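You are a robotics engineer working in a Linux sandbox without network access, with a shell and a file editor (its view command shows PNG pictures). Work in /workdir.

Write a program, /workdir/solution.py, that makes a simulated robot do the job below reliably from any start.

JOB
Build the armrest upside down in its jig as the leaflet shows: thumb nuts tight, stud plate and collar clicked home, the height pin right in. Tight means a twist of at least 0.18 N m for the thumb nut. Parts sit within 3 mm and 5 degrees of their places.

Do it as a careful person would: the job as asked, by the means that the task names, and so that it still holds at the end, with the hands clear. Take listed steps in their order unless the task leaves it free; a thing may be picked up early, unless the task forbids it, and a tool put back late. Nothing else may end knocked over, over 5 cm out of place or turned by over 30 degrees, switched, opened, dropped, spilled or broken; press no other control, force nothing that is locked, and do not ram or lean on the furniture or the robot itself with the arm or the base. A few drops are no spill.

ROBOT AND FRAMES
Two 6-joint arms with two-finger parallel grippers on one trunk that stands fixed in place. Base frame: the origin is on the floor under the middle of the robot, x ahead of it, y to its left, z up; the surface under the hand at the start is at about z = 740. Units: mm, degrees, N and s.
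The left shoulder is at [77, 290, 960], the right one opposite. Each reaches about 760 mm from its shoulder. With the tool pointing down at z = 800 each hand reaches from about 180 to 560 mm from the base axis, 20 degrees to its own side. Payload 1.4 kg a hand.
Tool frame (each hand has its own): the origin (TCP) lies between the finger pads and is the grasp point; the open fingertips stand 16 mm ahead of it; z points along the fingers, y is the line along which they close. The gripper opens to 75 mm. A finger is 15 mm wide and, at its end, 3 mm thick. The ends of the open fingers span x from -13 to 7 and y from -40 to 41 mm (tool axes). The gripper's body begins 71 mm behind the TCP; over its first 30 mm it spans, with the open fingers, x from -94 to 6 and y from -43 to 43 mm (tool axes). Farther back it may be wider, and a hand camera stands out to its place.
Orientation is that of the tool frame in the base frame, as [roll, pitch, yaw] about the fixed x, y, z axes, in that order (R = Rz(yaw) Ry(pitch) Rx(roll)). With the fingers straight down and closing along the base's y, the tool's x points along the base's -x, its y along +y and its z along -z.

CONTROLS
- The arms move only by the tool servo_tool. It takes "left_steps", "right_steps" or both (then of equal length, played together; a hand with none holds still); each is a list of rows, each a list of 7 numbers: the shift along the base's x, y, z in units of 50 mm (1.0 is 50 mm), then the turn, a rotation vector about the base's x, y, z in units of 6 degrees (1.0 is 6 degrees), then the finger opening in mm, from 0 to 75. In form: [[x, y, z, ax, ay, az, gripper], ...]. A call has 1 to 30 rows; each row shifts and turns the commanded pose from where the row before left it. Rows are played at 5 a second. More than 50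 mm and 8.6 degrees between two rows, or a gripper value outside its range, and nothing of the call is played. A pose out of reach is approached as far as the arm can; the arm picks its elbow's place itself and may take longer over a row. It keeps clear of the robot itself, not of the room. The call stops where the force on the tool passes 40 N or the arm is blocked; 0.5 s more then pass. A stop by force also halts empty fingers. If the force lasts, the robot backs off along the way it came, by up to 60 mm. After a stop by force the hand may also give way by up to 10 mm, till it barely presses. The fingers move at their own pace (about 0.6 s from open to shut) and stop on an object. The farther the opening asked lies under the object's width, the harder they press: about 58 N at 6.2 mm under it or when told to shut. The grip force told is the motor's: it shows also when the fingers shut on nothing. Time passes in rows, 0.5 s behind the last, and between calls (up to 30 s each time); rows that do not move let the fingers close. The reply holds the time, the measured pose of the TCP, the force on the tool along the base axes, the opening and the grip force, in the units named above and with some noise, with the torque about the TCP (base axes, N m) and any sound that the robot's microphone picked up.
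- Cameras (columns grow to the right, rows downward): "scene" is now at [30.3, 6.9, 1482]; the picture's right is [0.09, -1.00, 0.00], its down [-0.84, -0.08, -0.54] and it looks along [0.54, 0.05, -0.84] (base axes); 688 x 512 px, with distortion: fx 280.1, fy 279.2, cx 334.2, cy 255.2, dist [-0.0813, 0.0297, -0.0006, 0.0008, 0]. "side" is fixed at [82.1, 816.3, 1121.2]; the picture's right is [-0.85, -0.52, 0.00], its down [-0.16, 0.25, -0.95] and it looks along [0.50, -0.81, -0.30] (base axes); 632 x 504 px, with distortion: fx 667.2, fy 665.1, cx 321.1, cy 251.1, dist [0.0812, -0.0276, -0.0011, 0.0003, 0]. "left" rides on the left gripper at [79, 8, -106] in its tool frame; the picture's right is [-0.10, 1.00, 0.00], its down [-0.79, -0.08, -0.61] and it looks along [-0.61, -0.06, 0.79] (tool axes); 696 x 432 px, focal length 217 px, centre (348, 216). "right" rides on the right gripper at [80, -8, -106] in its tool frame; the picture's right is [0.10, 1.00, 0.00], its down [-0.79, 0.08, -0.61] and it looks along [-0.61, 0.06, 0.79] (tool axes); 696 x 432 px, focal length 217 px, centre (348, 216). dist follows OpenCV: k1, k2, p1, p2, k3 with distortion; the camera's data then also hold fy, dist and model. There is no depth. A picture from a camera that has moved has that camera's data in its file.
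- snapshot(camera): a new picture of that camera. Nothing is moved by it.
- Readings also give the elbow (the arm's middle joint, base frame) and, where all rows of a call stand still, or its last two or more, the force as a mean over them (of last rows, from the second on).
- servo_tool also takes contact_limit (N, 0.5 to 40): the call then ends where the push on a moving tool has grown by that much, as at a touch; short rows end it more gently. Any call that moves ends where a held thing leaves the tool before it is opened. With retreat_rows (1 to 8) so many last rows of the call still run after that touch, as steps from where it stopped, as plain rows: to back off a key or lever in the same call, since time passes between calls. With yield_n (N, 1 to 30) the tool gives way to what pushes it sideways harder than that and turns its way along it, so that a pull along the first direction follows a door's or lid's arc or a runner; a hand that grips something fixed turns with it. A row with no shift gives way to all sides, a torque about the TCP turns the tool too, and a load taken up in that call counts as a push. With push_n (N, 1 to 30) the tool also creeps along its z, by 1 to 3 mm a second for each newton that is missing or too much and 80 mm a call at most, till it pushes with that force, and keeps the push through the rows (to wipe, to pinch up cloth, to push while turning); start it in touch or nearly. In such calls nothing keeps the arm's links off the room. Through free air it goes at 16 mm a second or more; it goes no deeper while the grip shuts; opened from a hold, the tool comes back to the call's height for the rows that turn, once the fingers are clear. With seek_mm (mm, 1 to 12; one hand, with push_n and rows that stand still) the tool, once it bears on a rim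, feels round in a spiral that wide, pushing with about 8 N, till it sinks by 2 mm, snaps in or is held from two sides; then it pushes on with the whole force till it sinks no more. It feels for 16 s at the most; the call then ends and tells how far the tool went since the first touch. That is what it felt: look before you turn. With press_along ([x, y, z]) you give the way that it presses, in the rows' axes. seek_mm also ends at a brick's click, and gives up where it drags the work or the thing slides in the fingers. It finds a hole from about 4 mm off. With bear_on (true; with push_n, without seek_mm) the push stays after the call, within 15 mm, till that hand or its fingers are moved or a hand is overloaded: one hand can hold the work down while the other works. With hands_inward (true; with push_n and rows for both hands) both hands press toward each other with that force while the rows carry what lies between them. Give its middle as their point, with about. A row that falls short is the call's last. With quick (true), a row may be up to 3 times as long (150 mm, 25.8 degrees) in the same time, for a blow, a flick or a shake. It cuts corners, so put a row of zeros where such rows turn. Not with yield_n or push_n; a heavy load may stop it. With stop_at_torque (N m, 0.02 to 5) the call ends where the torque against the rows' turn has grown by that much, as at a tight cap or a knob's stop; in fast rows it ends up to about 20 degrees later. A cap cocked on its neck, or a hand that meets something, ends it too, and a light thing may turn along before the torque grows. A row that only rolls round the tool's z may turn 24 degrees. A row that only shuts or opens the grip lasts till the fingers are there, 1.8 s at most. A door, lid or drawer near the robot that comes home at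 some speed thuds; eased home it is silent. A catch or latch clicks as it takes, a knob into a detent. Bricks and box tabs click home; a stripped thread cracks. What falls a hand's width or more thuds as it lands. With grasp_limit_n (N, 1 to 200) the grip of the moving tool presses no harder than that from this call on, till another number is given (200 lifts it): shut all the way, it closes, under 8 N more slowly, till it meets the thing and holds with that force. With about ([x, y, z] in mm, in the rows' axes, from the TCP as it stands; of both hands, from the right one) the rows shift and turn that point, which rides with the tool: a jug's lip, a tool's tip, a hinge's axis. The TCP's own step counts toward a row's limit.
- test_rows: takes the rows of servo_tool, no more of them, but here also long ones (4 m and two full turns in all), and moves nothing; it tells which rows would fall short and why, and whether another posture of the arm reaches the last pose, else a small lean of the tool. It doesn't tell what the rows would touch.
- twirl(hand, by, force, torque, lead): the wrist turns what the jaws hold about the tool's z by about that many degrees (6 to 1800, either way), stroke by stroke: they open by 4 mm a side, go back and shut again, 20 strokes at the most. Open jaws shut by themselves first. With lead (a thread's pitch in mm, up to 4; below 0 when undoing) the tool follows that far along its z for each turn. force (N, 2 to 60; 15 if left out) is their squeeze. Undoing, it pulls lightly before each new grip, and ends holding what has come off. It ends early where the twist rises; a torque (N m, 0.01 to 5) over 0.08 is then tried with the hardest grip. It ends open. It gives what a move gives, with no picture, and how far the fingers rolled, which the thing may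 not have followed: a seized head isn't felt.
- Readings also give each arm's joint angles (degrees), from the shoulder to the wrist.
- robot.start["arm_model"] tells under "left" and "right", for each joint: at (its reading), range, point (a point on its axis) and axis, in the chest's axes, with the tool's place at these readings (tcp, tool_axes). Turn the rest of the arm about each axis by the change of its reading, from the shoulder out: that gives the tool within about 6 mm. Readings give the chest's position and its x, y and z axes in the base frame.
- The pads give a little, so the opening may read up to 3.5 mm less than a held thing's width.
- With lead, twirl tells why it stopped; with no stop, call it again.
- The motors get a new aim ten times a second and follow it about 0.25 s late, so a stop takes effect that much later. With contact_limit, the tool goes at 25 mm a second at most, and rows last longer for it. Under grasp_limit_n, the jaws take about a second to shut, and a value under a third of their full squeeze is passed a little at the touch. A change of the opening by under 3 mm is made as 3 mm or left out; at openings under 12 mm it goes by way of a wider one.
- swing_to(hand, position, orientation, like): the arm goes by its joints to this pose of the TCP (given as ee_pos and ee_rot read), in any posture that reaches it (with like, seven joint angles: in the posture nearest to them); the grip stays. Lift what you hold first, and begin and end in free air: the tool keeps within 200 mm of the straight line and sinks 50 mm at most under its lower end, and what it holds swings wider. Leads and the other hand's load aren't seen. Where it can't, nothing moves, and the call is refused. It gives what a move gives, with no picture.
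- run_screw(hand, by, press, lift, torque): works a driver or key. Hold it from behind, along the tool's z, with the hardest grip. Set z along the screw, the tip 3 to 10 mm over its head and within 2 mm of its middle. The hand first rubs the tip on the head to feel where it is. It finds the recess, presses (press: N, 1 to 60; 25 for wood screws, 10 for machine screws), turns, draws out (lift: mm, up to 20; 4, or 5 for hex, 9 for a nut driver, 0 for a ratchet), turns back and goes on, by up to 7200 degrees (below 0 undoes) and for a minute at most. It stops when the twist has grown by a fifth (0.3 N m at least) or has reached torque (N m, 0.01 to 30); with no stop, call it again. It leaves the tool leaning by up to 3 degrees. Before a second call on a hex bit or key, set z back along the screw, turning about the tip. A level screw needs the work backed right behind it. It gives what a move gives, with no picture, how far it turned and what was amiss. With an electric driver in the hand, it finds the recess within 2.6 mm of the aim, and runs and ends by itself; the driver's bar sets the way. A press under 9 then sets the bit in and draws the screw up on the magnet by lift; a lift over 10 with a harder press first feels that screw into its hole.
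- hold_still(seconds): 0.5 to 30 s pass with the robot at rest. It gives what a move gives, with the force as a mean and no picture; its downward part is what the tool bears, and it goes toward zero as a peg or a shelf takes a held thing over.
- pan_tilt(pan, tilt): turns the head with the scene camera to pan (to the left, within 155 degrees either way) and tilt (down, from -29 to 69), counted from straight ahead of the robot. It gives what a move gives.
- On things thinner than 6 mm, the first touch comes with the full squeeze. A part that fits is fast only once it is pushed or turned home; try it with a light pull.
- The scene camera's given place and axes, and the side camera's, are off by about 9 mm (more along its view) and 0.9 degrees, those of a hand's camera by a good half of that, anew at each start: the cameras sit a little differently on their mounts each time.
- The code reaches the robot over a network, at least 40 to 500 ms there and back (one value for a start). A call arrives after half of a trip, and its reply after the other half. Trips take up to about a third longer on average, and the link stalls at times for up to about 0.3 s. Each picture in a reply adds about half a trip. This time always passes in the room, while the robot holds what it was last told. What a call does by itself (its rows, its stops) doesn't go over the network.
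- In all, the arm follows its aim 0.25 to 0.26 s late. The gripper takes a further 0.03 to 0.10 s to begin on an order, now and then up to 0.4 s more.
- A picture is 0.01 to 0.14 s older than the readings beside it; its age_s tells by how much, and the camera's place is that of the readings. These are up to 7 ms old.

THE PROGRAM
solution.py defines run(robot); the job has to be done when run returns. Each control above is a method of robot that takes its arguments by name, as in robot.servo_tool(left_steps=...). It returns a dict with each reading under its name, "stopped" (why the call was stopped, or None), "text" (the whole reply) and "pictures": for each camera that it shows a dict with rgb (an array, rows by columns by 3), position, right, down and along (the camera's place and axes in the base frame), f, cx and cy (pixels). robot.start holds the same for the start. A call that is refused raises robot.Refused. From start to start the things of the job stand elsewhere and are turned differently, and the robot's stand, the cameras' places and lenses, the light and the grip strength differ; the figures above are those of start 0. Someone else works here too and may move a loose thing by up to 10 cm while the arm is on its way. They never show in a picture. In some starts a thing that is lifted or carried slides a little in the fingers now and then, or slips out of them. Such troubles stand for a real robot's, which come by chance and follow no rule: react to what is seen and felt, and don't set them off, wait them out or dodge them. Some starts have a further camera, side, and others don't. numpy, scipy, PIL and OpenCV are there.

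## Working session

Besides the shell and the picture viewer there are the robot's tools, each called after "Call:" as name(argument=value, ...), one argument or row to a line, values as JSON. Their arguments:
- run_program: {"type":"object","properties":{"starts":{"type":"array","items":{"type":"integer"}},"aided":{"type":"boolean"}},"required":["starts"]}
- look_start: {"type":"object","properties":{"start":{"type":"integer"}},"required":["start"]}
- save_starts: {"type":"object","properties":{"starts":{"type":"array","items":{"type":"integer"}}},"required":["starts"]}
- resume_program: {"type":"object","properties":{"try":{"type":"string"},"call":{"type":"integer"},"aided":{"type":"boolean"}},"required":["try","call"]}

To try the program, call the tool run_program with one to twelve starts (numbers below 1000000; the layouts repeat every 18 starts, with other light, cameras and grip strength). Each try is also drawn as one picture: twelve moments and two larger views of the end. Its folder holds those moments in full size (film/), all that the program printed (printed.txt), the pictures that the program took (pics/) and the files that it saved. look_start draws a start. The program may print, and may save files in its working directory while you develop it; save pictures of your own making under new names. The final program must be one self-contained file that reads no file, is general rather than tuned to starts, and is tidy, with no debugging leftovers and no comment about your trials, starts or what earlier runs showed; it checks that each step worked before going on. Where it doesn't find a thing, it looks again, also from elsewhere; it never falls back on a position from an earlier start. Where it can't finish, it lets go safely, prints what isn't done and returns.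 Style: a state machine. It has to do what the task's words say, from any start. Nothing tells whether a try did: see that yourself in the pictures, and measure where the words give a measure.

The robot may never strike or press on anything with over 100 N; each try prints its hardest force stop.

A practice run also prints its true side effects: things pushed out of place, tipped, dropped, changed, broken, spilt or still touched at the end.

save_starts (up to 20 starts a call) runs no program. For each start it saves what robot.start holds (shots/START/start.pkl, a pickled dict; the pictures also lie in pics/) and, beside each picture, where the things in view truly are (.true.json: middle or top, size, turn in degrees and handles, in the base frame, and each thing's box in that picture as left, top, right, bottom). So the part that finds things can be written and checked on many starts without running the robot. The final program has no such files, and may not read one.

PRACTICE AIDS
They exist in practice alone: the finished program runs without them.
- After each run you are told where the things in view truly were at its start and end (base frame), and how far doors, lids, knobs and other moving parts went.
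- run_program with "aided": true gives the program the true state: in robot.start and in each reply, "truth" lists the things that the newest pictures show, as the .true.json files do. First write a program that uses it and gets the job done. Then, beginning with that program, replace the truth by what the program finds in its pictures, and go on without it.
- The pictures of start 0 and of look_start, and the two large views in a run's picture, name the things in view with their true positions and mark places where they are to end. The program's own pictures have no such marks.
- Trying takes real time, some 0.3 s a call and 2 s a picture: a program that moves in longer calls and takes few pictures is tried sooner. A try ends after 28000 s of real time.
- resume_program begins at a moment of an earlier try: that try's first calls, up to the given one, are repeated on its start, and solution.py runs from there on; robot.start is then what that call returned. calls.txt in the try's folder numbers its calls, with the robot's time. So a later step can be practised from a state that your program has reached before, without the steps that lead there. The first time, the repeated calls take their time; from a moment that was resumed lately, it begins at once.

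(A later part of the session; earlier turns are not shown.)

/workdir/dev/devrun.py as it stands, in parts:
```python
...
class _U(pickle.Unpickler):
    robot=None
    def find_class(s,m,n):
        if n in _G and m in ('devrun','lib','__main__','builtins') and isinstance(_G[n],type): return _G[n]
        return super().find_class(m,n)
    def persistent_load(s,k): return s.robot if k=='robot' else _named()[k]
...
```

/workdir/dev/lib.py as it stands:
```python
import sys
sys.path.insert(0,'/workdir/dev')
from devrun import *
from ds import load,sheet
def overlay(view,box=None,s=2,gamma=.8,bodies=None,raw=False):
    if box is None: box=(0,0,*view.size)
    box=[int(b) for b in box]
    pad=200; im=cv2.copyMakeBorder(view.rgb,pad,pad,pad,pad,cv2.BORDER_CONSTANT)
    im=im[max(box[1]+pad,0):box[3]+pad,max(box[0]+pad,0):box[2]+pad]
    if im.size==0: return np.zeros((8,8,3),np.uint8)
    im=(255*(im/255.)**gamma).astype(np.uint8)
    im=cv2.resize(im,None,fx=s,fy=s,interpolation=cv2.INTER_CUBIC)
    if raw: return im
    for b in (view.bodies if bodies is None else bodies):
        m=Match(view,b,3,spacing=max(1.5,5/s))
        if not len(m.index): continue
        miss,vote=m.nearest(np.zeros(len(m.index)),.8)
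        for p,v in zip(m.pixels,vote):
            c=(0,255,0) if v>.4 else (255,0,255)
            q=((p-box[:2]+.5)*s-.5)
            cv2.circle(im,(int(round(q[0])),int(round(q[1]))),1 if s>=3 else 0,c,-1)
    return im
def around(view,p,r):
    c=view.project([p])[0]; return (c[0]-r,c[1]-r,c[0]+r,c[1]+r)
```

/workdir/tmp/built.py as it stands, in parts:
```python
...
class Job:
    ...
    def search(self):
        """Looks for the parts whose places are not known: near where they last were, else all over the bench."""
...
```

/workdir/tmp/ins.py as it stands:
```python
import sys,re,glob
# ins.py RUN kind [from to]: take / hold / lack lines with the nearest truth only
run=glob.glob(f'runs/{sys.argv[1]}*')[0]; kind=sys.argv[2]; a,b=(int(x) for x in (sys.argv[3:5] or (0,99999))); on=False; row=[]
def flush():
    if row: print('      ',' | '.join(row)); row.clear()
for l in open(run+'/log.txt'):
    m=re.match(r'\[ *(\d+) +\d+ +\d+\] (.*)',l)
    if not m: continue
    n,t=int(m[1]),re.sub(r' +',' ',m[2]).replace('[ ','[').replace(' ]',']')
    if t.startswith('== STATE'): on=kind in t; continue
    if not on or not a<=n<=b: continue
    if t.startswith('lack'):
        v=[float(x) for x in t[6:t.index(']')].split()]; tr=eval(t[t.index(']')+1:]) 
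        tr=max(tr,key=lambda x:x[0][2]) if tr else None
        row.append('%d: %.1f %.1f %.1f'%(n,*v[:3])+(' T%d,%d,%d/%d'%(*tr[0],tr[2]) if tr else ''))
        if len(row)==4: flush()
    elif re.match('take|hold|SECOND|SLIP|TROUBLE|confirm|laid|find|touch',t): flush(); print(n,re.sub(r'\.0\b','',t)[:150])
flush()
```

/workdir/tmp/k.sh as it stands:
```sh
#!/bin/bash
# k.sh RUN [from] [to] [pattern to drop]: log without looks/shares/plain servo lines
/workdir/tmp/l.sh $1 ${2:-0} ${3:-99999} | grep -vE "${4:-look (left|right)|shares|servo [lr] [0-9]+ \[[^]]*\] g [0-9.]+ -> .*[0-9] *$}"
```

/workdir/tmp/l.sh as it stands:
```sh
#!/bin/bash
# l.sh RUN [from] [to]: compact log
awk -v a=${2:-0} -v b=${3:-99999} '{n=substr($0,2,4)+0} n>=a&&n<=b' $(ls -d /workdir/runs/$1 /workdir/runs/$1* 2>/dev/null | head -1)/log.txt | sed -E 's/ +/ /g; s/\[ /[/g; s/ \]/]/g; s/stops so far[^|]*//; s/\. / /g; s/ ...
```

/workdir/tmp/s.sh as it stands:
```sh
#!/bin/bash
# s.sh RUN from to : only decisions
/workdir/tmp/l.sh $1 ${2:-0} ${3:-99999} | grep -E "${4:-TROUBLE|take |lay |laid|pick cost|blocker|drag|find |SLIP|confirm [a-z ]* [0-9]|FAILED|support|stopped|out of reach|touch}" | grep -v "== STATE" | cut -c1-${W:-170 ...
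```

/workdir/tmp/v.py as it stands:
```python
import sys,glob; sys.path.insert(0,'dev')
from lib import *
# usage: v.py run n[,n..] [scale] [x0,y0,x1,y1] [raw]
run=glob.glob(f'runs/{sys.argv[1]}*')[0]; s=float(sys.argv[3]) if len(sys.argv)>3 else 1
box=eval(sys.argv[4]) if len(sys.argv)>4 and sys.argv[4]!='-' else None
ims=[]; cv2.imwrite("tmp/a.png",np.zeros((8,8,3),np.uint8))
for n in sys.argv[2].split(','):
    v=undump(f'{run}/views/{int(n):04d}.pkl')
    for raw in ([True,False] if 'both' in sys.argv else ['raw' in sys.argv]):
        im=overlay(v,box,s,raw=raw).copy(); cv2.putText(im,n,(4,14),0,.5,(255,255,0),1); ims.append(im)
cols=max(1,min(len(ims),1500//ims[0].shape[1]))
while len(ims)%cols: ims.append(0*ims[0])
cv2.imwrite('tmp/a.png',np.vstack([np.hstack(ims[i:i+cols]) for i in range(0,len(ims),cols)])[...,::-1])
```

```bash
cd /workdir && timeout 100 python tmp/v.py 037_start25 1016,1029 1 - raw; sed -n '/^def bracket_shape/,/^def pin_shape/p' src/20_models.py; sed -n '/^class Kind/,$p' src/20_models.py; cat src/40_world.py | sed -n 1,110p
```

```text
def bracket_shape():
    def oblong(a, b):
        return np.array([(x, y) for x in (-a, a) for y in (-b, b)])
    solids = [loft((oblong(17.6, 4.5), 0), (oblong(19, 5.9), 4.4), (oblong(19, 5.9), 126.9), material="metal"),
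              prism(rounded(38, 91, 3.7, 3) + [0, 39.6], 126.9, 135, "metal")]
    holes = [rim((0, sign * 5.9, z), Y * sign, 4.6) for sign in (1, -1) for z in (18, 36)]
    holes += [rim((0, y, z), Z * sign, 3.3) for y in (40, 68) for z, sign in ((135, 1), (126.9, -1))]
    return Shape(solids, holes)


def pin_shape():
class Kind:
    """A sort of part: its shape, where it can be pinched, and how it can lie on a table."""

    def __init__(self, name, shape, turns, weight, balance, pinches, rests, presses):
        self.name, self.shape = name, shape
        self.round = turns > 2
        self.symmetries = frame(rot(Z, np.arange(turns) * 360 / turns))
        self.weight, self.balance = weight, np.array(balance, float)
        self.pinches = pinches  # closing axis, width and the points that may lie just inside the fingertips
        self.presses = presses  # points on which a fingertip may push it home
        self.rests = [unit(down) for down in rests]
        self.material = max(shape.solids, key=lambda solid: np.prod(solid.half)).material

    def twin(self, pose, like):
        """Of the poses that look the same, the one nearest to another."""
        relative = np.swapaxes(pose[..., :3, :3], -1, -2) @ like[..., :3, :3]
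        angle = np.degrees(np.arctan2(relative[..., 1, 0] - relative[..., 0, 1], relative[..., 0, 0] + relative[..., 1, 1]))
        step = 360 / len(self.symmetries)
        return pose @ frame(rot(Z, angle if self.round else step * np.rint(angle / step)))

    def differences(self, poses, pose):
        """How far the part's corners lie from those at another pose."""
        corners = self.shape.centre + self.shape.half * grid(*3 * [(-0.8, 0.8)])
        return np.linalg.norm(carry(self.twin(poses, pose), corners) - carry(pose, corners), axis=-1).max(-1)

    def face_up(self, poses):
        """The same poses, with a part whose two faces are alike taken as right way up."""
        over = (poses[:, 2, 2] < 0) & (self in (SPACER, STRIP))
        return np.where(over[:, None, None], poses @ turned_about(self.shape.centre, rot(X, 180)), poses)

    def downs(self):
        """All directions in the part's own axes that may point down when it lies."""
        downs = np.vstack([self.symmetries[:, :3, :3] @ down for down in self.rests])
        return downs[thinned(downs, 0.01)]

    def levelled(self, pose):
        """The pose in which the part lies on the board or the table, on its nearest rest."""
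        downs = self.downs() @ pose[:3, :3].T
        middle = carry(pose, [self.balance])[0]
        level = turned_about(middle, turn_onto(downs[downs[:, 2].argmin()], -Z)) @ pose
        level[2, 3] = ground_under(middle) - lowest(self.shape, level[:3, :3])
        if self is STRIP and RESTS.height(carry(level, self.shape.cloud)).min() < -1:
            level[2, 3] += BOARD
        return level

    def settled(self, pose, cov):
        """A measured pose with its covariance, made level if it is nearly so."""
        level = self.levelled(pose)
        if self.differences(level, pose) < 1.2 + self.shape.radius / 80:
            return level, upright_spread(level, 1, 0.1, 0.1, 1)
        return pose, cov

    def tipped(self, pose, down):
        """The pose after falling from an edge onto the rest whose own direction down is given."""
        corners = carry(pose, self.shape.corners)
        pivot = corners[corners[:, 2] < corners[:, 2].min() + 1].mean(0)
        return self.levelled(turned_about(pivot, turn_onto(pose[:3, :3] @ down, -Z)) @ pose)


PAD = Kind("arm pad", pad_shape(), 2, 2.0, (0, 0, 12),
           [(Y, 58, grid(np.arange(-80, 81, 16), 0, (9, 12, 16))), (X, 20, grid((-100, 100), (-6, 0, 6), (25, 26, 27, 28)))],
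           [-Z, Z, Y], grid((-10, 0, 10), 0, 20))
PLATE = Kind("stud plate", plate_shape(), 2, 1.2, (0, 0, 9),
             [(Y, 38, grid(np.arange(-45, 46, 15), 0, (8, 11, 13, 14.5, 16))),
              (Z, 16, grid((-30, -15, 0, 15, 30), (-12, -4, 4, 12), 8))], [-Z, Y, (0, 0.89, 0.455)],
             grid((-10, 0, 10), 0, 16))
STRIP = Kind("glide strip", strip_shape(), 2, 0.5, (0, 0, 4),
             [(Y, 36, grid(np.arange(-48, 49, 12), 0, (4, 6, 7.5, 9, 10.5)))], [-Z, Y], grid((-10, 0, 10), 0, 8))
COLUMN = Kind("arm column", column_shape(), 2, 1.3, (0, 0, 32),
              [(Y, 29.3, grid((-12, 0, 12), 0, (45, 60, 75))), (X, 55.4, grid(0, 0, (45, 60, 75)))], [-Z, Y],
              grid((-52, 52), (-9, 9), 6))
SPACER = Kind("spacer", spacer_shape(), 24, 0.1, (0, 0, 4),
              [(Y, 22, grid(0, 0, (4, 6, 7, 8, 9, 10)))], [-Z, X], grid((-6, 6), (-6, 6), 8))
NUT = Kind("thumb nut", nut_shape(), 24, 0.1, (0, 0, 15),
           [(Y, 26, grid(0, 0, (15, 18, 21)))], [-Z, Z, (0.89, 0, -0.46), X], grid(0, 0, 24))
LINER = Kind("slide liner", liner_shape(), 1, 0.2, (13.5, 0, 25),
             [(Y, 30, grid((9, 14, 19, 23), 0, (33, 35.5, 38))), (Y, 21, grid((9, 15), 0, (8, 16))),
              (X, 28, grid(14, (-8, 0, 8), (33, 35.5, 38)))],
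             [-Z, Z, -X, (1, 0, -0.16), (0, 1, -0.147), (0, -1, -0.147)], grid(22.5, 0, 40))
COLLAR = Kind("column collar", collar_shape(), 2, 0.3, (0, 0, 13),
              [(Y, 38, grid((-14, 0, 14), 0, (9, 12, 15))), (X, 64, grid(0, (-6, 0, 6), (9, 12, 15))),
               (Z, 22, grid((-14, 0, 14), (-12, 12), 11))], [-Z, Z, Y, X], grid(0, (-12, 12), 22))
BRACKET = Kind("seat bracket", bracket_shape(), 1, 3.0, (0, 13, 85),
               [(X, 38, np.vstack([grid(0, (-3, 0, 3), (70, 85, 100, 112, 120, 128)), grid(0, (8, 18, 30), (128, 131, 134))])),
                (Y, 11.8, grid((-10, 0, 10), 0, (60, 75, 90))), (Z, 8.1, grid((-10, 0, 10), (30, 42, 54), 130.95))],
               [X, -X, (0, 0.85, -0.52), -Y, Z], grid(0, 2, 135))
PIN = Kind("height pin", pin_shape(), 24, 0.2, (0, 0, 34),
           [(Y, 23.4, grid(0, 0, (39, 41.5, 44)))], [(0.97, 0, -0.23), X, Z], grid(0, 0, 48))
KINDS = [PAD, PLATE, STRIP, COLUMN, SPACER, SPACER, NUT, NUT, LINER, LINER, COLLAR, BRACKET, PIN]
# ---------------------------------------------------------------- what is known of the bench

class Probe:
    """Something that rides with the tool, ready to be tested against other bodies."""

    def __init__(self, points, height):
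        self.points, self.height = points, height
        self.middle = (points.min(0) + points.max(0)) / 2
        self.radius = np.linalg.norm(points - self.middle, axis=1).max()

    @classmethod
    def of_hand(cls, side, gap):
        return cls(hand_points(side, gap), lambda points, limit: hand_height(side, gap, points, limit))

    @classmethod
    def of_shape(cls, shape, pose=np.eye(4)):
        return cls(carry(pose, shape.cloud), lambda points, limit: shape.height(carry(inv(pose), points), limit))

    def clearance(self, poses, bodies, limit=20.0):
        """The least distance to the bodies at each pose, up to a limit."""
        least = np.full(len(poses), float(limit))
        for body in bodies:
            shape, local = body.shape, inv(body.pose) @ poses
            middles = carry(local, [self.middle])[:, 0]
            near = np.flatnonzero(shape.height(middles, self.radius + limit) < self.radius + limit)
            for first in range(0, len(near), 48):
                some = near[first:first + 48]
                least[some] = np.minimum(least[some], shape.height(carry(local[some], self.points), limit).min(1))
                reach = np.linalg.norm(shape.cloud - middles[some, None], axis=2) < self.radius + limit
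                cloud = shape.cloud[reach.any(0)]
                if len(cloud):
                    least[some] = np.minimum(least[some], self.height(carry(inv(local[some]), cloud), limit).min(1))
        return least


class Part:
    """One loose part; it has a body while it is known where it lies."""

    def __init__(self, kind):
        self.kind = kind
        self.body = None
        self.seated = False
        self.lays = 0  # how often it has been laid down in order to be taken anew
        self.traces = []  # poses near which it is to be sought while it has no body

    @property
    def node(self):
        return self.body.chain[-1]

    @property
    def pose(self):
        return self.body.pose

    @property
    def middle(self):
        return carry(self.pose, [self.kind.shape.centre])[0]

    def put(self, pose, cov):
        self.body = Body(self.kind.shape, [Node(pose, cov)])

    def lose(self, *traces):
        self.traces = ([self.pose] if self.body else []) + list(traces)
        self.body, self.seated = None, False


class World:
    """The bench with all that stands on it, in the bench frame."""

    def __init__(self, base, leaflet):
        self.base = base
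        self.bench = Body(BENCH, [])
        self.rests = Body(RESTS, [], trust=0, blur=1)
        self.room = Body(ROOM, [])
        self.stand = Body(STAND, [Node(base)], trust=0, blur=8)
        self.leaflet = Body(LEAFLET, [Node(leaflet)], trust=0, blur=3)
        self.unknown = []
        self.parts = [Part(kind) for kind in KINDS]

    def doubt(self, spots, height):
        """Keeps the arms off a stretch of the bench on which something may lie."""
        low, high = spots.min(0) - 40, spots.max(0) + 40
        self.unknown = [Body(Shape([box((low[0], high[0]), (low[1], high[1]), (0, height))], step=2000), [])]

    def lying(self, but=()):
        return [part for part in self.parts if part.body and part not in but]

    def in_sight(self):
        return [self.bench, self.rests, self.leaflet, self.stand] + [part.body for part in self.lying()]

    def obstacles(self, but=()):
        return ([self.room, self.bench, self.rests, self.leaflet, self.stand] + self.unknown
                + [part.body for part in self.lying(but)])


def log_colour(rgb):
    return np.log(np.asarray(rgb, np.float32) + 4)


def find_bench(picture):
    """The world with the robot's base and the leaflet in their places, from a scene picture."""
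    camera = Node(camera_pose(picture), spread(9, 1))
    view, cell, half = View(picture, [camera]), 8.0, 60
    ground = grid(np.arange(-500, 1500, cell), np.arange(-1200, 1200, cell), TABLE_HEIGHT + BOARD).reshape(250, 300, 3)
    colour = log_colour(view.smooth)
    warmth = cv2.remap(colour[..., 0] - colour[..., 2], view.project(ground).astype(np.float32), None,
                       cv2.INTER_LINEAR, borderMode=cv2.BORDER_REPLICATE)
    warmth = np.clip(warmth, *np.percentile(warmth, (5, 99))).astype(np.float32)
    patch = grid(*2 * [np.arange(-half, half + 1) * cell], BOARD / 2).reshape(2 * half + 1, 2 * half + 1, 3)
    best = []
    for yaw in np.arange(-90, 91, 3.0):
```

View /workdir/tmp/a.png

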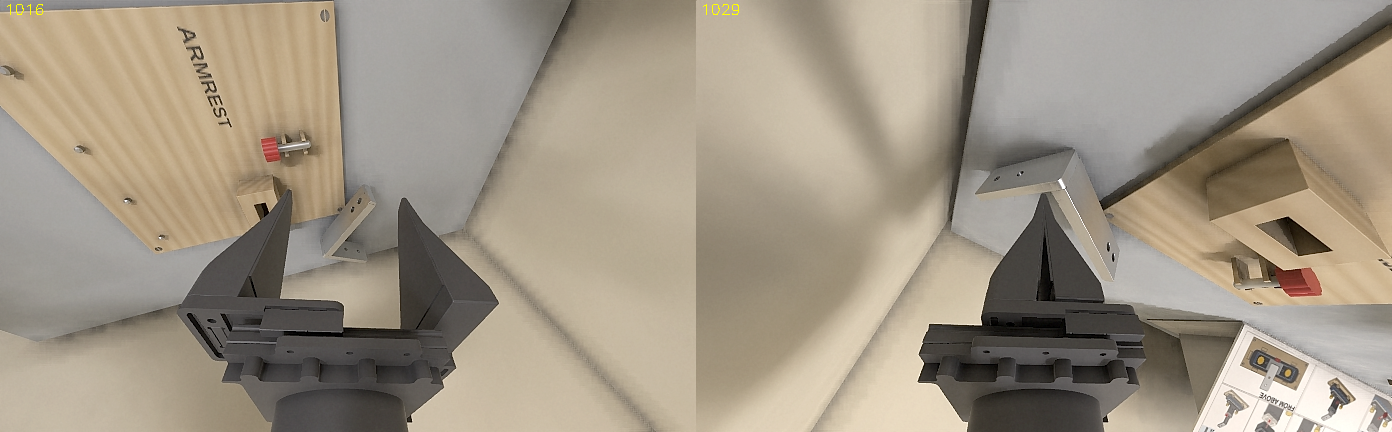

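```bash
cd /workdir && cat tmp/t14.py; ls runs/037_start25/cp | tail -40 | tr '\n' ' '; timeout 300 python tmp/t14.py 'runs/037_start25/cp/1022_fetch*'; tmp/s.sh 037_start25 960 1000
```

```text
import sys; sys.path.insert(0,'/workdir/dev')
from lib import *
import glob
job,name=undump(glob.glob(sys.argv[1])[0])
seat=job.seat; print(seat.kind.name, to_twist(job.world.base))
for part in [p for p in job.world.lying() if p.kind is seat.kind and not p.seated]:
    plan=Plan(job.world,job.arms,part,seat); every=Grasps.square(part.kind)
    print('part',to_twist(part.pose))
    for arm in job.arms:
        c=plan.seating(arm,every)[0]; s=c.min(0)+every.costs
        for k in every.varied(s,6): print(' ',arm.side,round(s[k],1),round(every.costs[k],1),c[:,k],to_twist(every.poses[k]))
    ps=plan.picks()
    for p in ps[:3]: print(' pick',round(p.cost,1),p.arm.side,to_twist(p.grasp.poses[0]),plan.seating(p.arm,p.grasp)[0].ravel())
    if plan.values is not None: print(' values',plan.values.min(1), plan.places.stands[::18,:2,3].tolist())
0922_choose.pkl 0922_pick.pkl 0935_deliver.pkl 0937_insert.pkl 0960_confirm.pkl 0961_choose.pkl 0961_pick.pkl 0976_deliver.pkl 0978_insert.pkl 0996_confirm.pkl 0997_choose.pkl 0997_fetch.pkl 1007_search.pkl 1022_choose.pkl 1022_fetch.pkl 1034_search.pkl 1041_choose.pkl 1041_search.pkl 1046_choose.pkl 1046_search.pkl 1054_choose.pkl 1054_search.pkl 1064_choose.pkl 1064_search.pkl 1070_choose.pkl 1070_search.pkl 1073_choose.pkl 1073_pick.pkl 1077_recover.pkl 1078_choose.pkl 1078_search.pkl 1131_choose.pkl 1131_fetch.pkl 1145_search.pkl 1152_choose.pkl 1152_search.pkl 1158_choose.pkl 1158_pick.pkl 1179_give_up.pkl 1180_end.pkl [961 2036 141] confirm slide liner 0.93 [0.22 0.03 0.05 0.08 0.01 0.01] [([509.0, -36.0, 882.0], 90.0, 0), ([509.0, -64.0, 882.0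], -90.0, 0)]
[961 2036 142] pick cost 1.8538116507425073
[961 2036 142] take column collar grasp [-0 9.76 25.34 116.4 116.4 -20.53] skew 0
[997 2108 146] confirm column collar 0.85 [-0.21 -0.84 -0.22 -0.09 -0.1 0.24] [([509.0, -50.0, 895.0], -90.0, 0)]
[997 2108 149] drag [-64.81 -4.93 0]
[997 2108 149] touch right [107.99 -467.16 55.57 -13.54 151.04 -16.41] 1.7174325847775052Traceback (most recent call last):
  File "/workdir/tmp/t14.py", line 4, in <module>
    job,name=undump(glob.glob(sys.argv[1])[0])
             ~~~~~~^^^^^^^^^^^^^^^^^^^^^^^^^^^
  File "/workdir/dev/devrun.py", line 30, in undump
    u=_U(f); u.robot=robot; return u.load()
                                   ~~~~~~^^
  File "/workdir/src/50_arm.py", line 19, in __init__
    super().__init__(f"the {arm.held.kind.name} has slipped out of the fingers")
                            ^^^^^^^^
AttributeError: 'str' object has no attribute 'held'
```

```bash
cd /workdir && python - <<'EOF'
s=open('dev/devrun.py').read()
s=s.replace("""    def find_class(s,m,n):
""","""    def find_class(s,m,n):
        if n in('Dropped','Missing'): return Trouble
""")
open('dev/devrun.py','w').write(s)
EOF
timeout 300 python tmp/t14.py 'runs/037_start25/cp/1022_fetch*'
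```

```text
seat bracket [-496.64   41.07 -740.     -0.     -0.     -0.75]
part [ 179.97 -355.21   34.4    99.24   53.12  -87.92]
  left 3.7 2.1 [1.56 2.36 3.17 3.98 4.79 5.61] [ -0.    -8.43 127.07 -97.52  97.52  45.48]
  left 3.9 2.1 [1.8 2.6 3.4 4.2 5.  5.8] [ -0.    -6.53 125.5  -90.73  90.73  52.38]
  left 5.2 2.2 [3.01 3.81 4.6  5.4  6.2  7.  ] [ -0.     7.17 129.91 -76.58  76.58  64.26]
  left 5.8 2.1 [3.72 4.51 5.3  6.09 6.88 7.67] [ -0.     7.   128.   -69.28  69.28  69.28]
  left 5.9 1.9 [3.97 4.44 5.24 6.04 6.84 7.64] [ -9.53  24.5  130.95 -80.93  46.72 -46.72]
  left 6.0 2.0 [4.05 4.73 5.53 6.33 7.13 7.93] [-10.34  26.24 130.95 -77.6   54.34 -54.34]
  right 2.9 2.1 [0.85 1.65 2.46 3.26 4.07 4.88] [  -0.     -4.07  128.43 -104.09  104.09   37.89]
  right 3.2 2.1 [1.19 1.99 2.79 3.59 4.39 5.19] [ -0.    -5.43 127.07 -97.52  97.52  45.48]
  right 3.8 2.1 [1.67 2.47 3.27 4.07 4.87 5.67] [ -0.    -6.53 125.5  -90.73  90.73  52.38]
  right 3.9 1.3 [ inf 4.87 2.6  3.4  4.21 5.03] [  -0.     -8.5   109.53 -110.4   110.4    29.58]
  right 4.8 1.3 [ inf  inf 3.49 3.78 4.57 5.37] [  15.5     0.     99.53   -0.   -150.     -0.  ]
  right 5.0 0.9 [ inf  inf 4.06 4.24 5.04 5.84] [   7.07    0.     98.43   -0.   -140.     -0.  ]
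 pick 14.5 right [-17.15  21.83 130.34 -83.38  29.27 -37.95] [inf inf inf inf inf inf]
 pick 14.6 right [-23.4   24.13 131.   -91.07  21.86 -35.7 ] [ 6.78  7.35  8.14  8.94  9.74 10.53]
 pick 14.9 right [-17.53  21.96 131.06 -87.83  28.67 -40.26] [inf inf inf inf inf inf]
 values [ 6.53  6.92  3.24 19.38 18.76] [[-205.0, -405.0], [-220.0, -315.0], [-220.0, -195.0], [-220.0, 195.0], [-220.0, 315.0], [-235.0, -105.0], [-235.0, 0.0]]
```

```bash
cd /workdir && python - <<'EOF'
import glob,re,collections
d=collections.defaultdict(list)
for f in sorted(glob.glob('runs/03[0-7]_start*/log.txt'))+sorted(glob.glob('runs/02[5-9]_start*/log.txt')):
    for l in open(f):
        m=re.search(r'\] find ([a-z ]+) ([0-9.]+) ',l)
        if m and float(m[2])>0: d[m[1]].append(float(m[2]))
for k,v in d.items(): print(k,len(v),sorted(v)[:22])
EOF
for r in runs/03[4-7]_start*; do grep -A14 "\] drag" $r/log.txt | grep -E "drag|push_n': 4" | sed 's/  */ /g' | cut -c1-130 | sed "s|^|$(basename $r) |" ; done | grep -E "drag|servo . 1[0-9]" | head -30; sed -n '/    def find(self/,$p' src/62_detect.py
```

```text
arm column 13 [26.6, 28.1, 31.0, 31.1, 31.4, 31.8, 31.9, 32.3, 32.4, 36.5, 36.8, 38.7, 39.1]
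arm pad 19 [30.0, 34.0, 34.0, 35.5, 35.9, 36.3, 37.2, 40.4, 40.6, 40.6, 40.7, 41.2, 43.0, 43.7, 44.0, 44.5, 45.2, 47.2, 49.2]
stud plate 20 [7.0, 9.4, 16.0, 21.3, 24.4, 24.7, 25.8, 28.8, 29.0, 29.3, 29.4, 30.5, 30.6, 31.2, 31.7, 31.9, 32.0, 32.2, 33.1, 33.4]
glide strip 17 [24.9, 28.2, 30.1, 30.2, 31.1, 31.2, 32.2, 33.0, 33.2, 33.3, 33.8, 33.9, 33.9, 34.0, 35.1, 36.1, 36.2]
thumb nut 28 [9.8, 10.9, 11.5, 13.1, 13.2, 13.4, 15.4, 15.4, 15.4, 16.0, 16.1, 16.3, 16.5, 16.5, 16.5, 16.7, 16.9, 17.1, 17.2, 17.8, 17.9, 18.6]
height pin 13 [11.7, 12.2, 12.9, 13.4, 13.6, 13.8, 14.0, 14.0, 14.1, 14.6, 16.8, 17.3, 17.4]
slide liner 28 [15.5, 16.9, 17.2, 17.7, 18.3, 19.7, 19.9, 19.9, 20.2, 20.5, 20.6, 21.1, 21.2, 22.0, 22.1, 22.1, 22.5, 22.6, 23.0, 23.3, 24.2, 24.3]
column collar 13 [20.2, 22.7, 23.3, 23.6, 23.8, 27.0, 27.0, 27.1, 27.7, 29.2, 30.9, 32.4, 34.7]
seat bracket 28 [2.9, 3.0, 3.8, 5.4, 5.5, 5.6, 5.6, 5.7, 6.0, 6.3, 6.3, 7.2, 8.0, 21.0, 21.8, 25.0, 25.3, 25.8, 25.9, 26.3, 27.3, 27.7]
spacer 28 [10.1, 10.5, 11.0, 11.2, 12.3, 12.3, 12.8, 12.8, 12.9, 14.1, 14.3, 14.6, 14.7, 15.0, 15.0, 15.1, 15.1, 15.2, 15.4, 15.6, 15.7, 15.9]
035_start33 [ 157 327 46] drag [-64.96 2.25 0. ]
035_start33 [ 167 351 47] servo l 16 [-64.94 2.74 0. 0. 0. 0. ] g 0.0 {'push_n': 4} -> [606.2 260.9 775.7] F [4. 0. 2.9] T [-0.03 0.02 -0.02] 
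035_start42 [ 236 412 72] drag [-64.95 2.56 0. ]
035_start42 [ 244 432 72] servo l 16 [-64.97 1.85 0. 0. 0. 0. ] g 0.0 {'push_n': 4} -> [590.3 240.9 758.2] F [ 4.4 -0.8 1. ] T [ 0.01 0.02 -0.
035_start44 [ 56 105 35] drag [-41.68 -16.96 0. ]
035_start44 [ 65 154 36] servo r 11 [-41.95 -16.28 -0. 0. 0. 0. ] g 0.0 {'push_n': 4} -> [666. -69.6 762.2] F [6.8 2.5 3.7] T [ 0.06 -0.01 -0.
035_start44 [ 274 506 87] drag [-64.88 3.87 0. ]
035_start44 [ 281 524 88] servo l 16 [-64.81 4.93 -0. 0. 0. 0. ] g 0.0 {'push_n': 4} -> [599.1 257.5 773.7] F [ 4. -0.5 3.1] T [-0.06 0.02 0.0
037_start21 [ 54 96 40] drag [-58.97 27.34 0. ]
037_start21 [ 64 147 40] servo l 16 [-58.82 27.67 0. 0. 0. 0. ] g 0.0 {'push_n': 4} -> [650.4 48.8 753.7] F [ 5.3 -2.7 4.5] T [ 0.12 -0.01 -0.
037_start21 [ 82 187 47] drag [-42.54 42.31 0. ]
037_start21 [ 90 212 47] servo l 14 [-42.31 42.54 0. 0. 0. 0. ] g 0.0 {'push_n': 4} -> [622.3 78.5 756.5] F [ 4.7 -4. 3.8] T [-0.04 -0.09 0.04
037_start25 [ 997 2108 149] drag [-64.81 -4.93 0. ]
037_start25 [1004 2129 149] servo r 16 [-64.74 -5.77 0. 0. 0. 0. ] g 0.0 {'push_n': 4} -> [ 551.1 -533.5 767.5] F [ 3.2 -1.2 -1.3] T [ 0.04 0.
037_start25 [1022 2166 157] drag [-64.82 -4.88 0. ]
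037_start25 [1031 2193 157] servo r 16 [-64.75 -5.72 0. 0. 0. 0. ] g 0.0 {'push_n': 4} -> [ 552.8 -533.1 770.1] F [ 2.9 -1.2 -1. ] T [ 0. 0.02
037_start25 [1131 2885 3109] drag [-64.82 -4.79 0. ]
    def find(self, part, least, hints=()):
        """Looks for one part and tells whether it was found."""
        kind, shape = part.kind, part.kind.shape

        def rate(poses, level):
            return sum(evidence.score(shape, poses, level, kind.material) for evidence in self.maps)

        poses, scores = evolve(np.concatenate([self.guesses(kind), np.reshape(hints, (-1, 4, 4))]), rate, shape, self.dice)
        poses, results = kind.face_up(poses[scores > 0.5 * scores[0]]), [(0, None, None)]
        while len(poses) and len(results) < 6:
            results.append(self.judge(part, poses[0], spread(2, 3)))
            level = kind.levelled(part.pose)
            if kind.differences(level, part.pose) < 9:
                merit, *rest = self.judge(part, level, upright_spread(level, 2, 0.3, 0.3, 3))
                results.append((1.08 * merit, *rest))
            poses = poses[kind.differences(poses, poses[0]) > 10]
        merit, pose, cov = max(results, key=lambda result: result[0])
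        log('find', kind.name, round(merit, 1), None if pose is None else to_twist(pose))
        if merit < least:
            part.body = None
            return False
        part.put(*kind.settled(pose, cov))
        for evidence in self.maps:
            evidence.view.bodies.append(part.body)
            evidence.cover([part.body])
        return True
```

```bash
cd /workdir && W=190 tmp/k.sh 037_start27 75 185 | grep -vE "steer|== STATE|reach| at " | cut -c1-190
```

```text
[85 197 50] hold [-4.2 0.95 0.65 -5.04 6.45 -2.3] bias [-0.3 0.29 -0.07 0.51 -0.14 0.06] False
[87 200 50] SLIP 2.0027459185474537 [-4.32 1.18 -2.64 3.6 4.17 -0.71]
[93 211 51] both 1.09 1203 0.48 [-3.09 0.52 -2.13 1.07 0.64 0.35]
[93 211 51] both 1.05 1210 0.48 [-4.73 0.76 -1.55 1.39 0.57 0.41]
[93 211 51] both 1.03 1199 0.49 [-3.31 0.57 -2.14 1.22 0.51 0.41]
[93 211 51] both 0.99 1202 0.49 [-3.28 0.64 -2.07 1.3 0.47 0.45]
[93 211 52] SECOND [-3.09 0.52 -2.13 1.07 0.64 0.35]
[100 224 52] lack [0.28 0.11 11.33 -0.4 -0.45 0.18] [([506.0, 59.0, 783.0], 90.0, 1)]
[101 227 52] servo l 12 [0 0 0 0 0 0] g 0.0 {'push_n': 5.0} -> [500 79.9 797.1] F [-3.8 1.5 4.9] T [0.39 0.1 -0.11] gap 57.8 54.0 
[102 227 52] SLIP 1.7516257097899426 [-0.24 -1.17 -2.2 0.09 -1.76 1.15]
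[102 227 52] lack [-1.03 -3 5.04 0 -2.18 1.13] [([508.0, 59.0, 779.0], 91.0, 2)]
[103 231 52] servo l 12 [0 0 0 0 0 0] g 0.0 {'push_n': 12.5} -> [499 79.2 796] F [-4.5 6.8 13.2] T [0.58 0.14 -0.16] gap 57.8 53.3 
[104 231 52] SLIP 0.9393498168903027 [-0.12 -0.59 -1.45 0.1 -1.35 0.61]
[104 231 52] lack [-1.46 -3.1 5.86 -0.78 -1.77 1.14] [([508.0, 58.0, 778.0], 91.0, 2)]
[105 233 52] servo l 8 [0 0 0 0 0 0] g 0.0 {'push_n': 1} -> [499.2 79.7 796] F [-4.5 1.7 3] T [0.25 0.05 -0.15] gap 57.8 53.0 
[106 235 52] TROUBLE the arm pad has shifted in the fingers 
[115 248 54] both 0.84 1722 0.47 [-1.54 0.27 4.11 0.26 -0.57 0.17]
[115 248 54] both 0.85 1678 0.46 [7.55 0.71 5.48 0.12 -1.7 0.53]
[115 248 54] both 0.89 1631 0.56 [13.16 0.78 5.16 0.59 -0.6 0.21]
[115 248 54] both 0.78 1672 0.52 [3.02 0.21 3.73 0.48 0.01 0.01]
[115 248 54] SECOND [13.16 0.78 5.16 0.59 -0.6 0.21]
[115 248 54] TROUBLE the arm pad has shifted in the fingers 
[121 258 55] both 0.96 1699 0.59 [-1.64 0.67 1.46 1.03 0.32 -0.07]
[121 258 55] both 0.94 1702 0.65 [-1.71 1.25 1.74 1.88 0.39 -0.02]
[121 258 55] both 0.9 1708 0.6 [-1.62 0.78 1.52 1.17 0.31 -0.05]
[121 258 55] both 0.88 1695 0.65 [-1.72 1.12 1.67 1.79 0.36 0.05]
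[121 258 55] SECOND [-1.64 0.67 1.46 1.03 0.32 -0.07]
[126 268 55] lack [-0.66 0.58 11.77 0.1 0.15 -0.05] [([506.0, 48.0, 777.0], 90.0, 2)]
[127 271 55] servo l 12 [0 0 0 0 0 0] g 0.0 {'push_n': 5.0} -> [498.7 69.7 789.2] F [-2.2 3.8 6.1] T [0.34 0.32 -0.16] gap 57.6 52.6 
[128 271 55] lack [-0.62 -1.02 6.4 -0.11 1.12 -0.08] [([507.0, 48.0, 773.0], 89.0, 4)]
[129 274 55] servo l 12 [0 0 0 0 0 0] g 0.0 {'push_n': 12.5} -> [499.1 67.7 788.4] F [-3.3 5.3 11.3] T [0.66 0.51 -0.12] gap 57.6 52.8 
[130 274 55] lack [-3.34 -2.09 7.57 0.18 2.72 -0.03] [([508.0, 46.0, 774.0], 89.0, 5)]
[131 277 55] servo l 8 [0 0 0 0 0 0] g 0.0 {'push_n': 1} -> [499.6 67.5 789.6] F [-2.3 2.5 1.9] T [-0.32 0.05 -0.05] gap 57.6 52.8 
[137 288 56] lack [-0.26 0.52 9.58 0.38 -0.12 0.07] [([506.0, 48.0, 776.0], 89.0, 3)]
[138 292 56] servo l 12 [0 0 0 0 0 0] g 0.0 {'push_n': 5.0} -> [498.4 70 788.9] F [-4.1 3.9 5.7] T [0.24 0.19 -0.09] gap 57.6 52.3 
[139 292 56] lack [-0.64 -0.37 5.97 0.49 1.13 -0] [([507.0, 48.0, 772.0], 89.0, 4)]
[140 295 56] servo l 12 [0 0 0 0 0 0] g 0.0 {'push_n': 12.5} -> [498.9 68.7 787.8] F [-4.1 5.8 14.1] T [0.8 0.45 -0.08] gap 57.6 52.2 
[141 295 56] lack [-2.55 -1.4 7.19 0.43 2.44 -0.14] [([508.0, 47.0, 773.0], 89.0, 5)]
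[142 298 56] servo l 8 [0 0 0 0 0 0] g 0.0 {'push_n': 1} -> [499.1 68.6 789.9] F [1.9 2.6 2.5] T [0.07 0.18 -0.12] gap 57.6 52.9 
[147 308 57] both 1.0 1735 0.63 [-0.52 0.35 1.36 -0.53 1.64 -0.2]
[147 308 57] both 0.96 1738 0.62 [-0.56 0.39 1.38 -0.5 1.64 -0.19]
[147 308 57] both 0.93 1738 0.62 [-0.58 0.4 1.4 -0.55 1.64 -0.21]
[147 308 57] both 0.89 1738 0.63 [-0.52 0.38 1.37 -0.5 1.63 -0.19]
[147 308 57] SECOND [-0.52 0.35 1.36 -0.53 1.64 -0.2]
[149 314 57] servo l 10 [-0.03 -0.31 -3.04 -0.19 0.33 0.49] g 0.0 -> [501.2 68.9 808.6] F [-3.5 0.9 0.1] T [-0.02 -0.02 0] gap 0.0 38.4 stopped in row 9 (left hand): the held thing left the 
[149 314 57] TROUBLE the arm pad has slipped out of the fingers 
[166 350 62] find arm pad 30.0 [0.23 -0.63 11.71 -0.65 -0.75 89.97]
[167 350 62] confirm arm pad 0.74 [-1.4 0.25 -0.86 -0.52 0.06 -0.15] [([508.0, 50.0, 765.0], 90.0, 0)]
[167 350 64] pick cost 3.2271187558927537
[167 350 64] take stud plate grasp [-3.76 -0 26.34 -177.27 -0 -31.26] skew 0
[180 372 66] hold [-0.17 0.19 -0.67 -0.09 0.12 0.18] bias [0.22 0.03 -0.44 0.05 0.29 0.06] False
```

```bash
cd /workdir && ls runs/037_start27/views | sed -n 28,52p | tr '\n' ' '; timeout 100 python tmp/v.py 037_start27 92,128 1 - both
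```

```text
0079.pkl 0081.pkl 0083.pkl 0085.pkl 0087.pkl 0089.pkl 0090.pkl 0092.pkl 0096.pkl 0098.pkl 0100.pkl 0102.pkl 0104.pkl 0109.pkl 0111.pkl 0112.pkl 0114.pkl 0117.pkl 0118.pkl 0120.pkl 0124.pkl 0126.pkl 0128.pkl 0130.pkl 0135.pkl 
```

View /workdir/tmp/a.png

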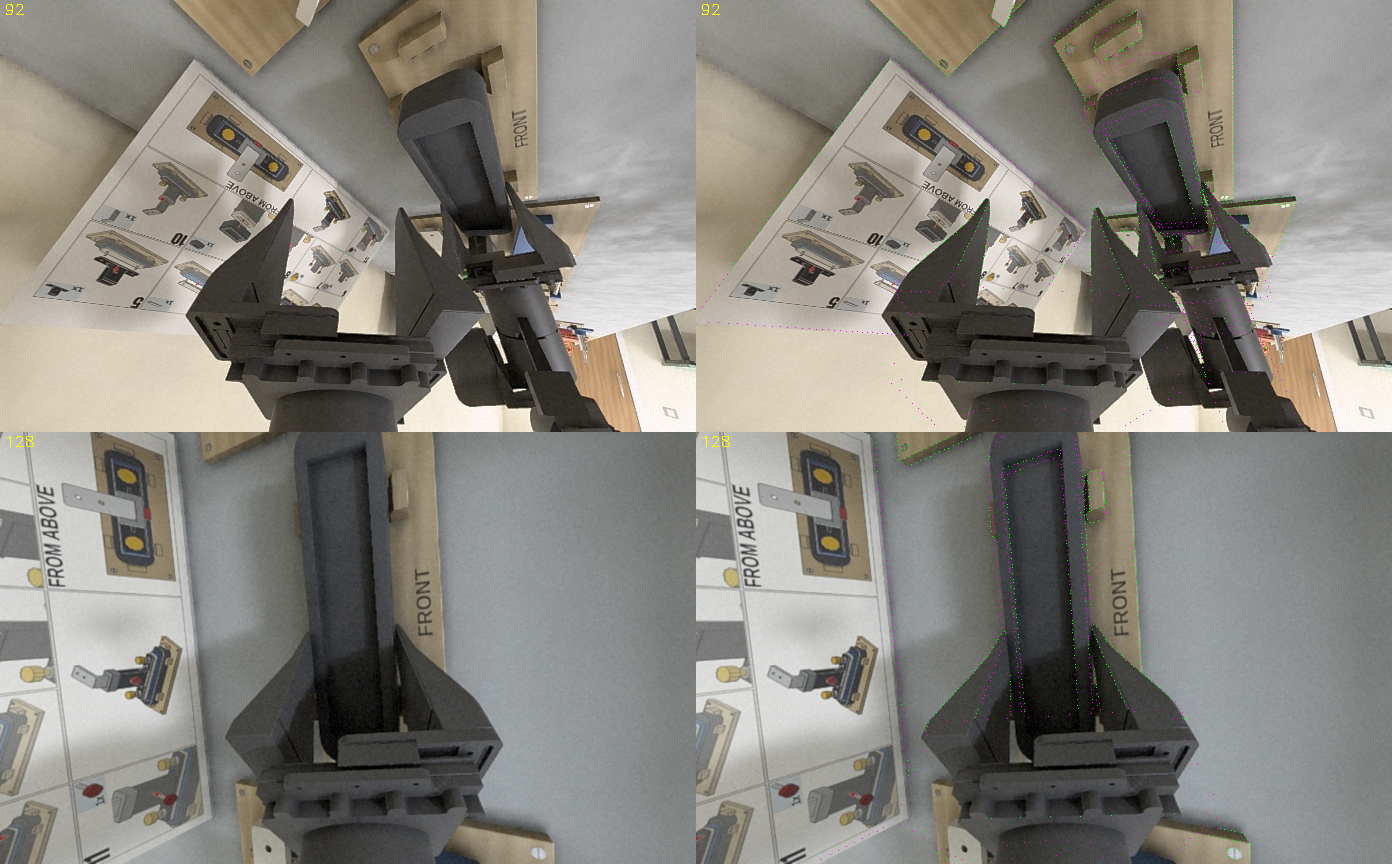

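```bash
cd /workdir && python tmp/ins.py 037_start22 "stud plate" | cut -c1-170 | head -50; echo; python tmp/ins.py 037_start28 "glide strip" | cut -c1-170 | head -70
```

```text
90 take stud plate grasp [-3.31 -10.68 7.44 10.6 -118.61 -128.8] skew 4.986700245691888
103 hold [0.21 0.94 1.24 4.01 0.39 2.2] bias [-0.07 0.02 0. -0.03 -0.04 -0.4] False
114 laid 0.59 [-240.11 180.18 0.04 0.01 0.02 81.33] [([271, 131, 764], -98, 0)]
115 take stud plate grasp [-16.91 0. 26.83 0. 170. 0.] skew 0
128 hold [-0.58 0.04 -0.61 -0.03 0.39 -0.39] bias [-0.06 0.01 0.03 0.05 0.13 0.] False
137 SECOND [-1.99 0.07 -4.71 -0.16 0.14 0.39]
137 TROUBLE the stud plate has shifted in the fingers 
139 SLIP 3.171505326857205 [-3.74 0.52 3.08 1.2 1.13 -0.01]
145 SECOND [5.73 0.13 1.44 -0.22 -1.33 -0.07]
145 TROUBLE the stud plate has shifted in the fingers 
151 SECOND [-0.09 -0.14 -0.02 -0.54 -0.05 -0.07]
       160: 0.2 -1.8 5.4 T511,-50,802/0 | 166: -0.4 0.7 1.2 T508,-51,798/0 | 168: -0.6 0.1 0.7 T509,-51,797/0 | 170: -0.3 0.3 -0.5 T509,-51,796/0
174 confirm stud plate 0.83 [-1.03 0.1 0.69 0.05 0.05 0.01] [([509, -51, 796], -90, 0)]

276 take glide strip grasp [-7.78 1.23 14.9 163.21 7.18 -63.] skew 6.794253591735141
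291 hold [0.48 1.55 1.77 6.05 -0.86 3.68] bias [-0.06 -0.05 0.46 -0.02 0.34 0.05] False
299 SECOND [-1.79 -1.16 1.77 1.58 0.77 0.17]
302 SLIP 0.9050690620008831 [0.04 0.01 -0.06 0.02 0.03 -0.21]
       304: -0.1 -0.9 34.5 T513,-50,825/2
308 SLIP 1.004193642011609 [0.08 0. 0.06 0.01 -0.22 -0.19]
       310: 0.1 -0.8 34.0 T513,-50,825/2
315 SECOND [0.28 0.43 -0.8 -1.26 -0.38 0.13]
       320: -2.1 1.7 32.1 T511,-52,824/1
324 SLIP 0.9366311923791459 [0.02 -0.07 -0.02 -0.02 0.2 -0.19]
       326: 0.9 -1.8 33.7 T514,-49,825/0 | 332: -1.0 -1.3 33.5 T514,-51,825/1
334 SLIP 36.40238232362937 [0.8 -0.22 2.42 -0.46 -8.94 -0.45]
       334: 2.2 5.9 7.5 T507,-48,799/6
335 TROUBLE the glide strip has shifted in the fingers 
337 SLIP 19.375275870196614 [0.47 0.07 -1.09 -0.11 2.34 0.26]
       345: -0.1 0.4 32.3 T513,-52,825/1 | 351: 0.8 0.1 32.3 T514,-51,825/0
356 SECOND [-0.77 -0.64 1.11 -0.63 0.02 -0.57]
359 SLIP 7.28313043714895 [0.82 0.53 -0.76 0.7 0.43 0.79]
       361: -0.9 -1.4 32.9 T515,-53,825/1 | 367: -2.6 -1.3 33.5 T515,-54,825/1 | 373: -2.9 -0.8 33.9 T514,-54,825/1
379 SLIP 19.42398639403194 [0.95 -0.02 0.76 0.04 -2.66 -0.2]
       381: 3.0 -9.0 34.3 T515,-52,825/1 | 387: 0.2 -9.4 34.2 T515,-55,825/1 | 393: 0.1 -1.1 32.8 T514,-52,825/1
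399 SLIP 15.568273740176863 [0.64 -0.05 -0.5 -0.26 -2.99 0.02]
401 SLIP 2.1266487763637865 [-0.91 0.07 1.11 -0.32 0.94 0.34]
       401: -2.1 -0.8 32.5 T513,-53,825/1
405 SLIP 1.4488997393233112 [0.15 0.01 -0.91 0.03 -0.92 0.02]
       407: -1.3 -9.2 35.9 T516,-52,825/0 | 409: -0.5 -8.3 32.0 T516,-50,825/1
410 TROUBLE the glide strip does not find its seat 
414 TROUBLE the left arm does not reach that far 
421 SECOND [-4.68 -0.09 1.48 -1.62 -3.66 -1.68]
421 TROUBLE the glide strip has shifted in the fingers 
429 SECOND [3.18 0.83 -0.48 0.35 0.13 1.12]
       434: -0.4 0.3 27.5 T508,-49,819/1 | 436: -0.7 0.6 5.9 T508,-50,798/1
439 confirm glide strip 0.6 [1. -0.06 0.07 0.02 0.09 -0.74] [([508, -50, 792], -90, 0)]
```

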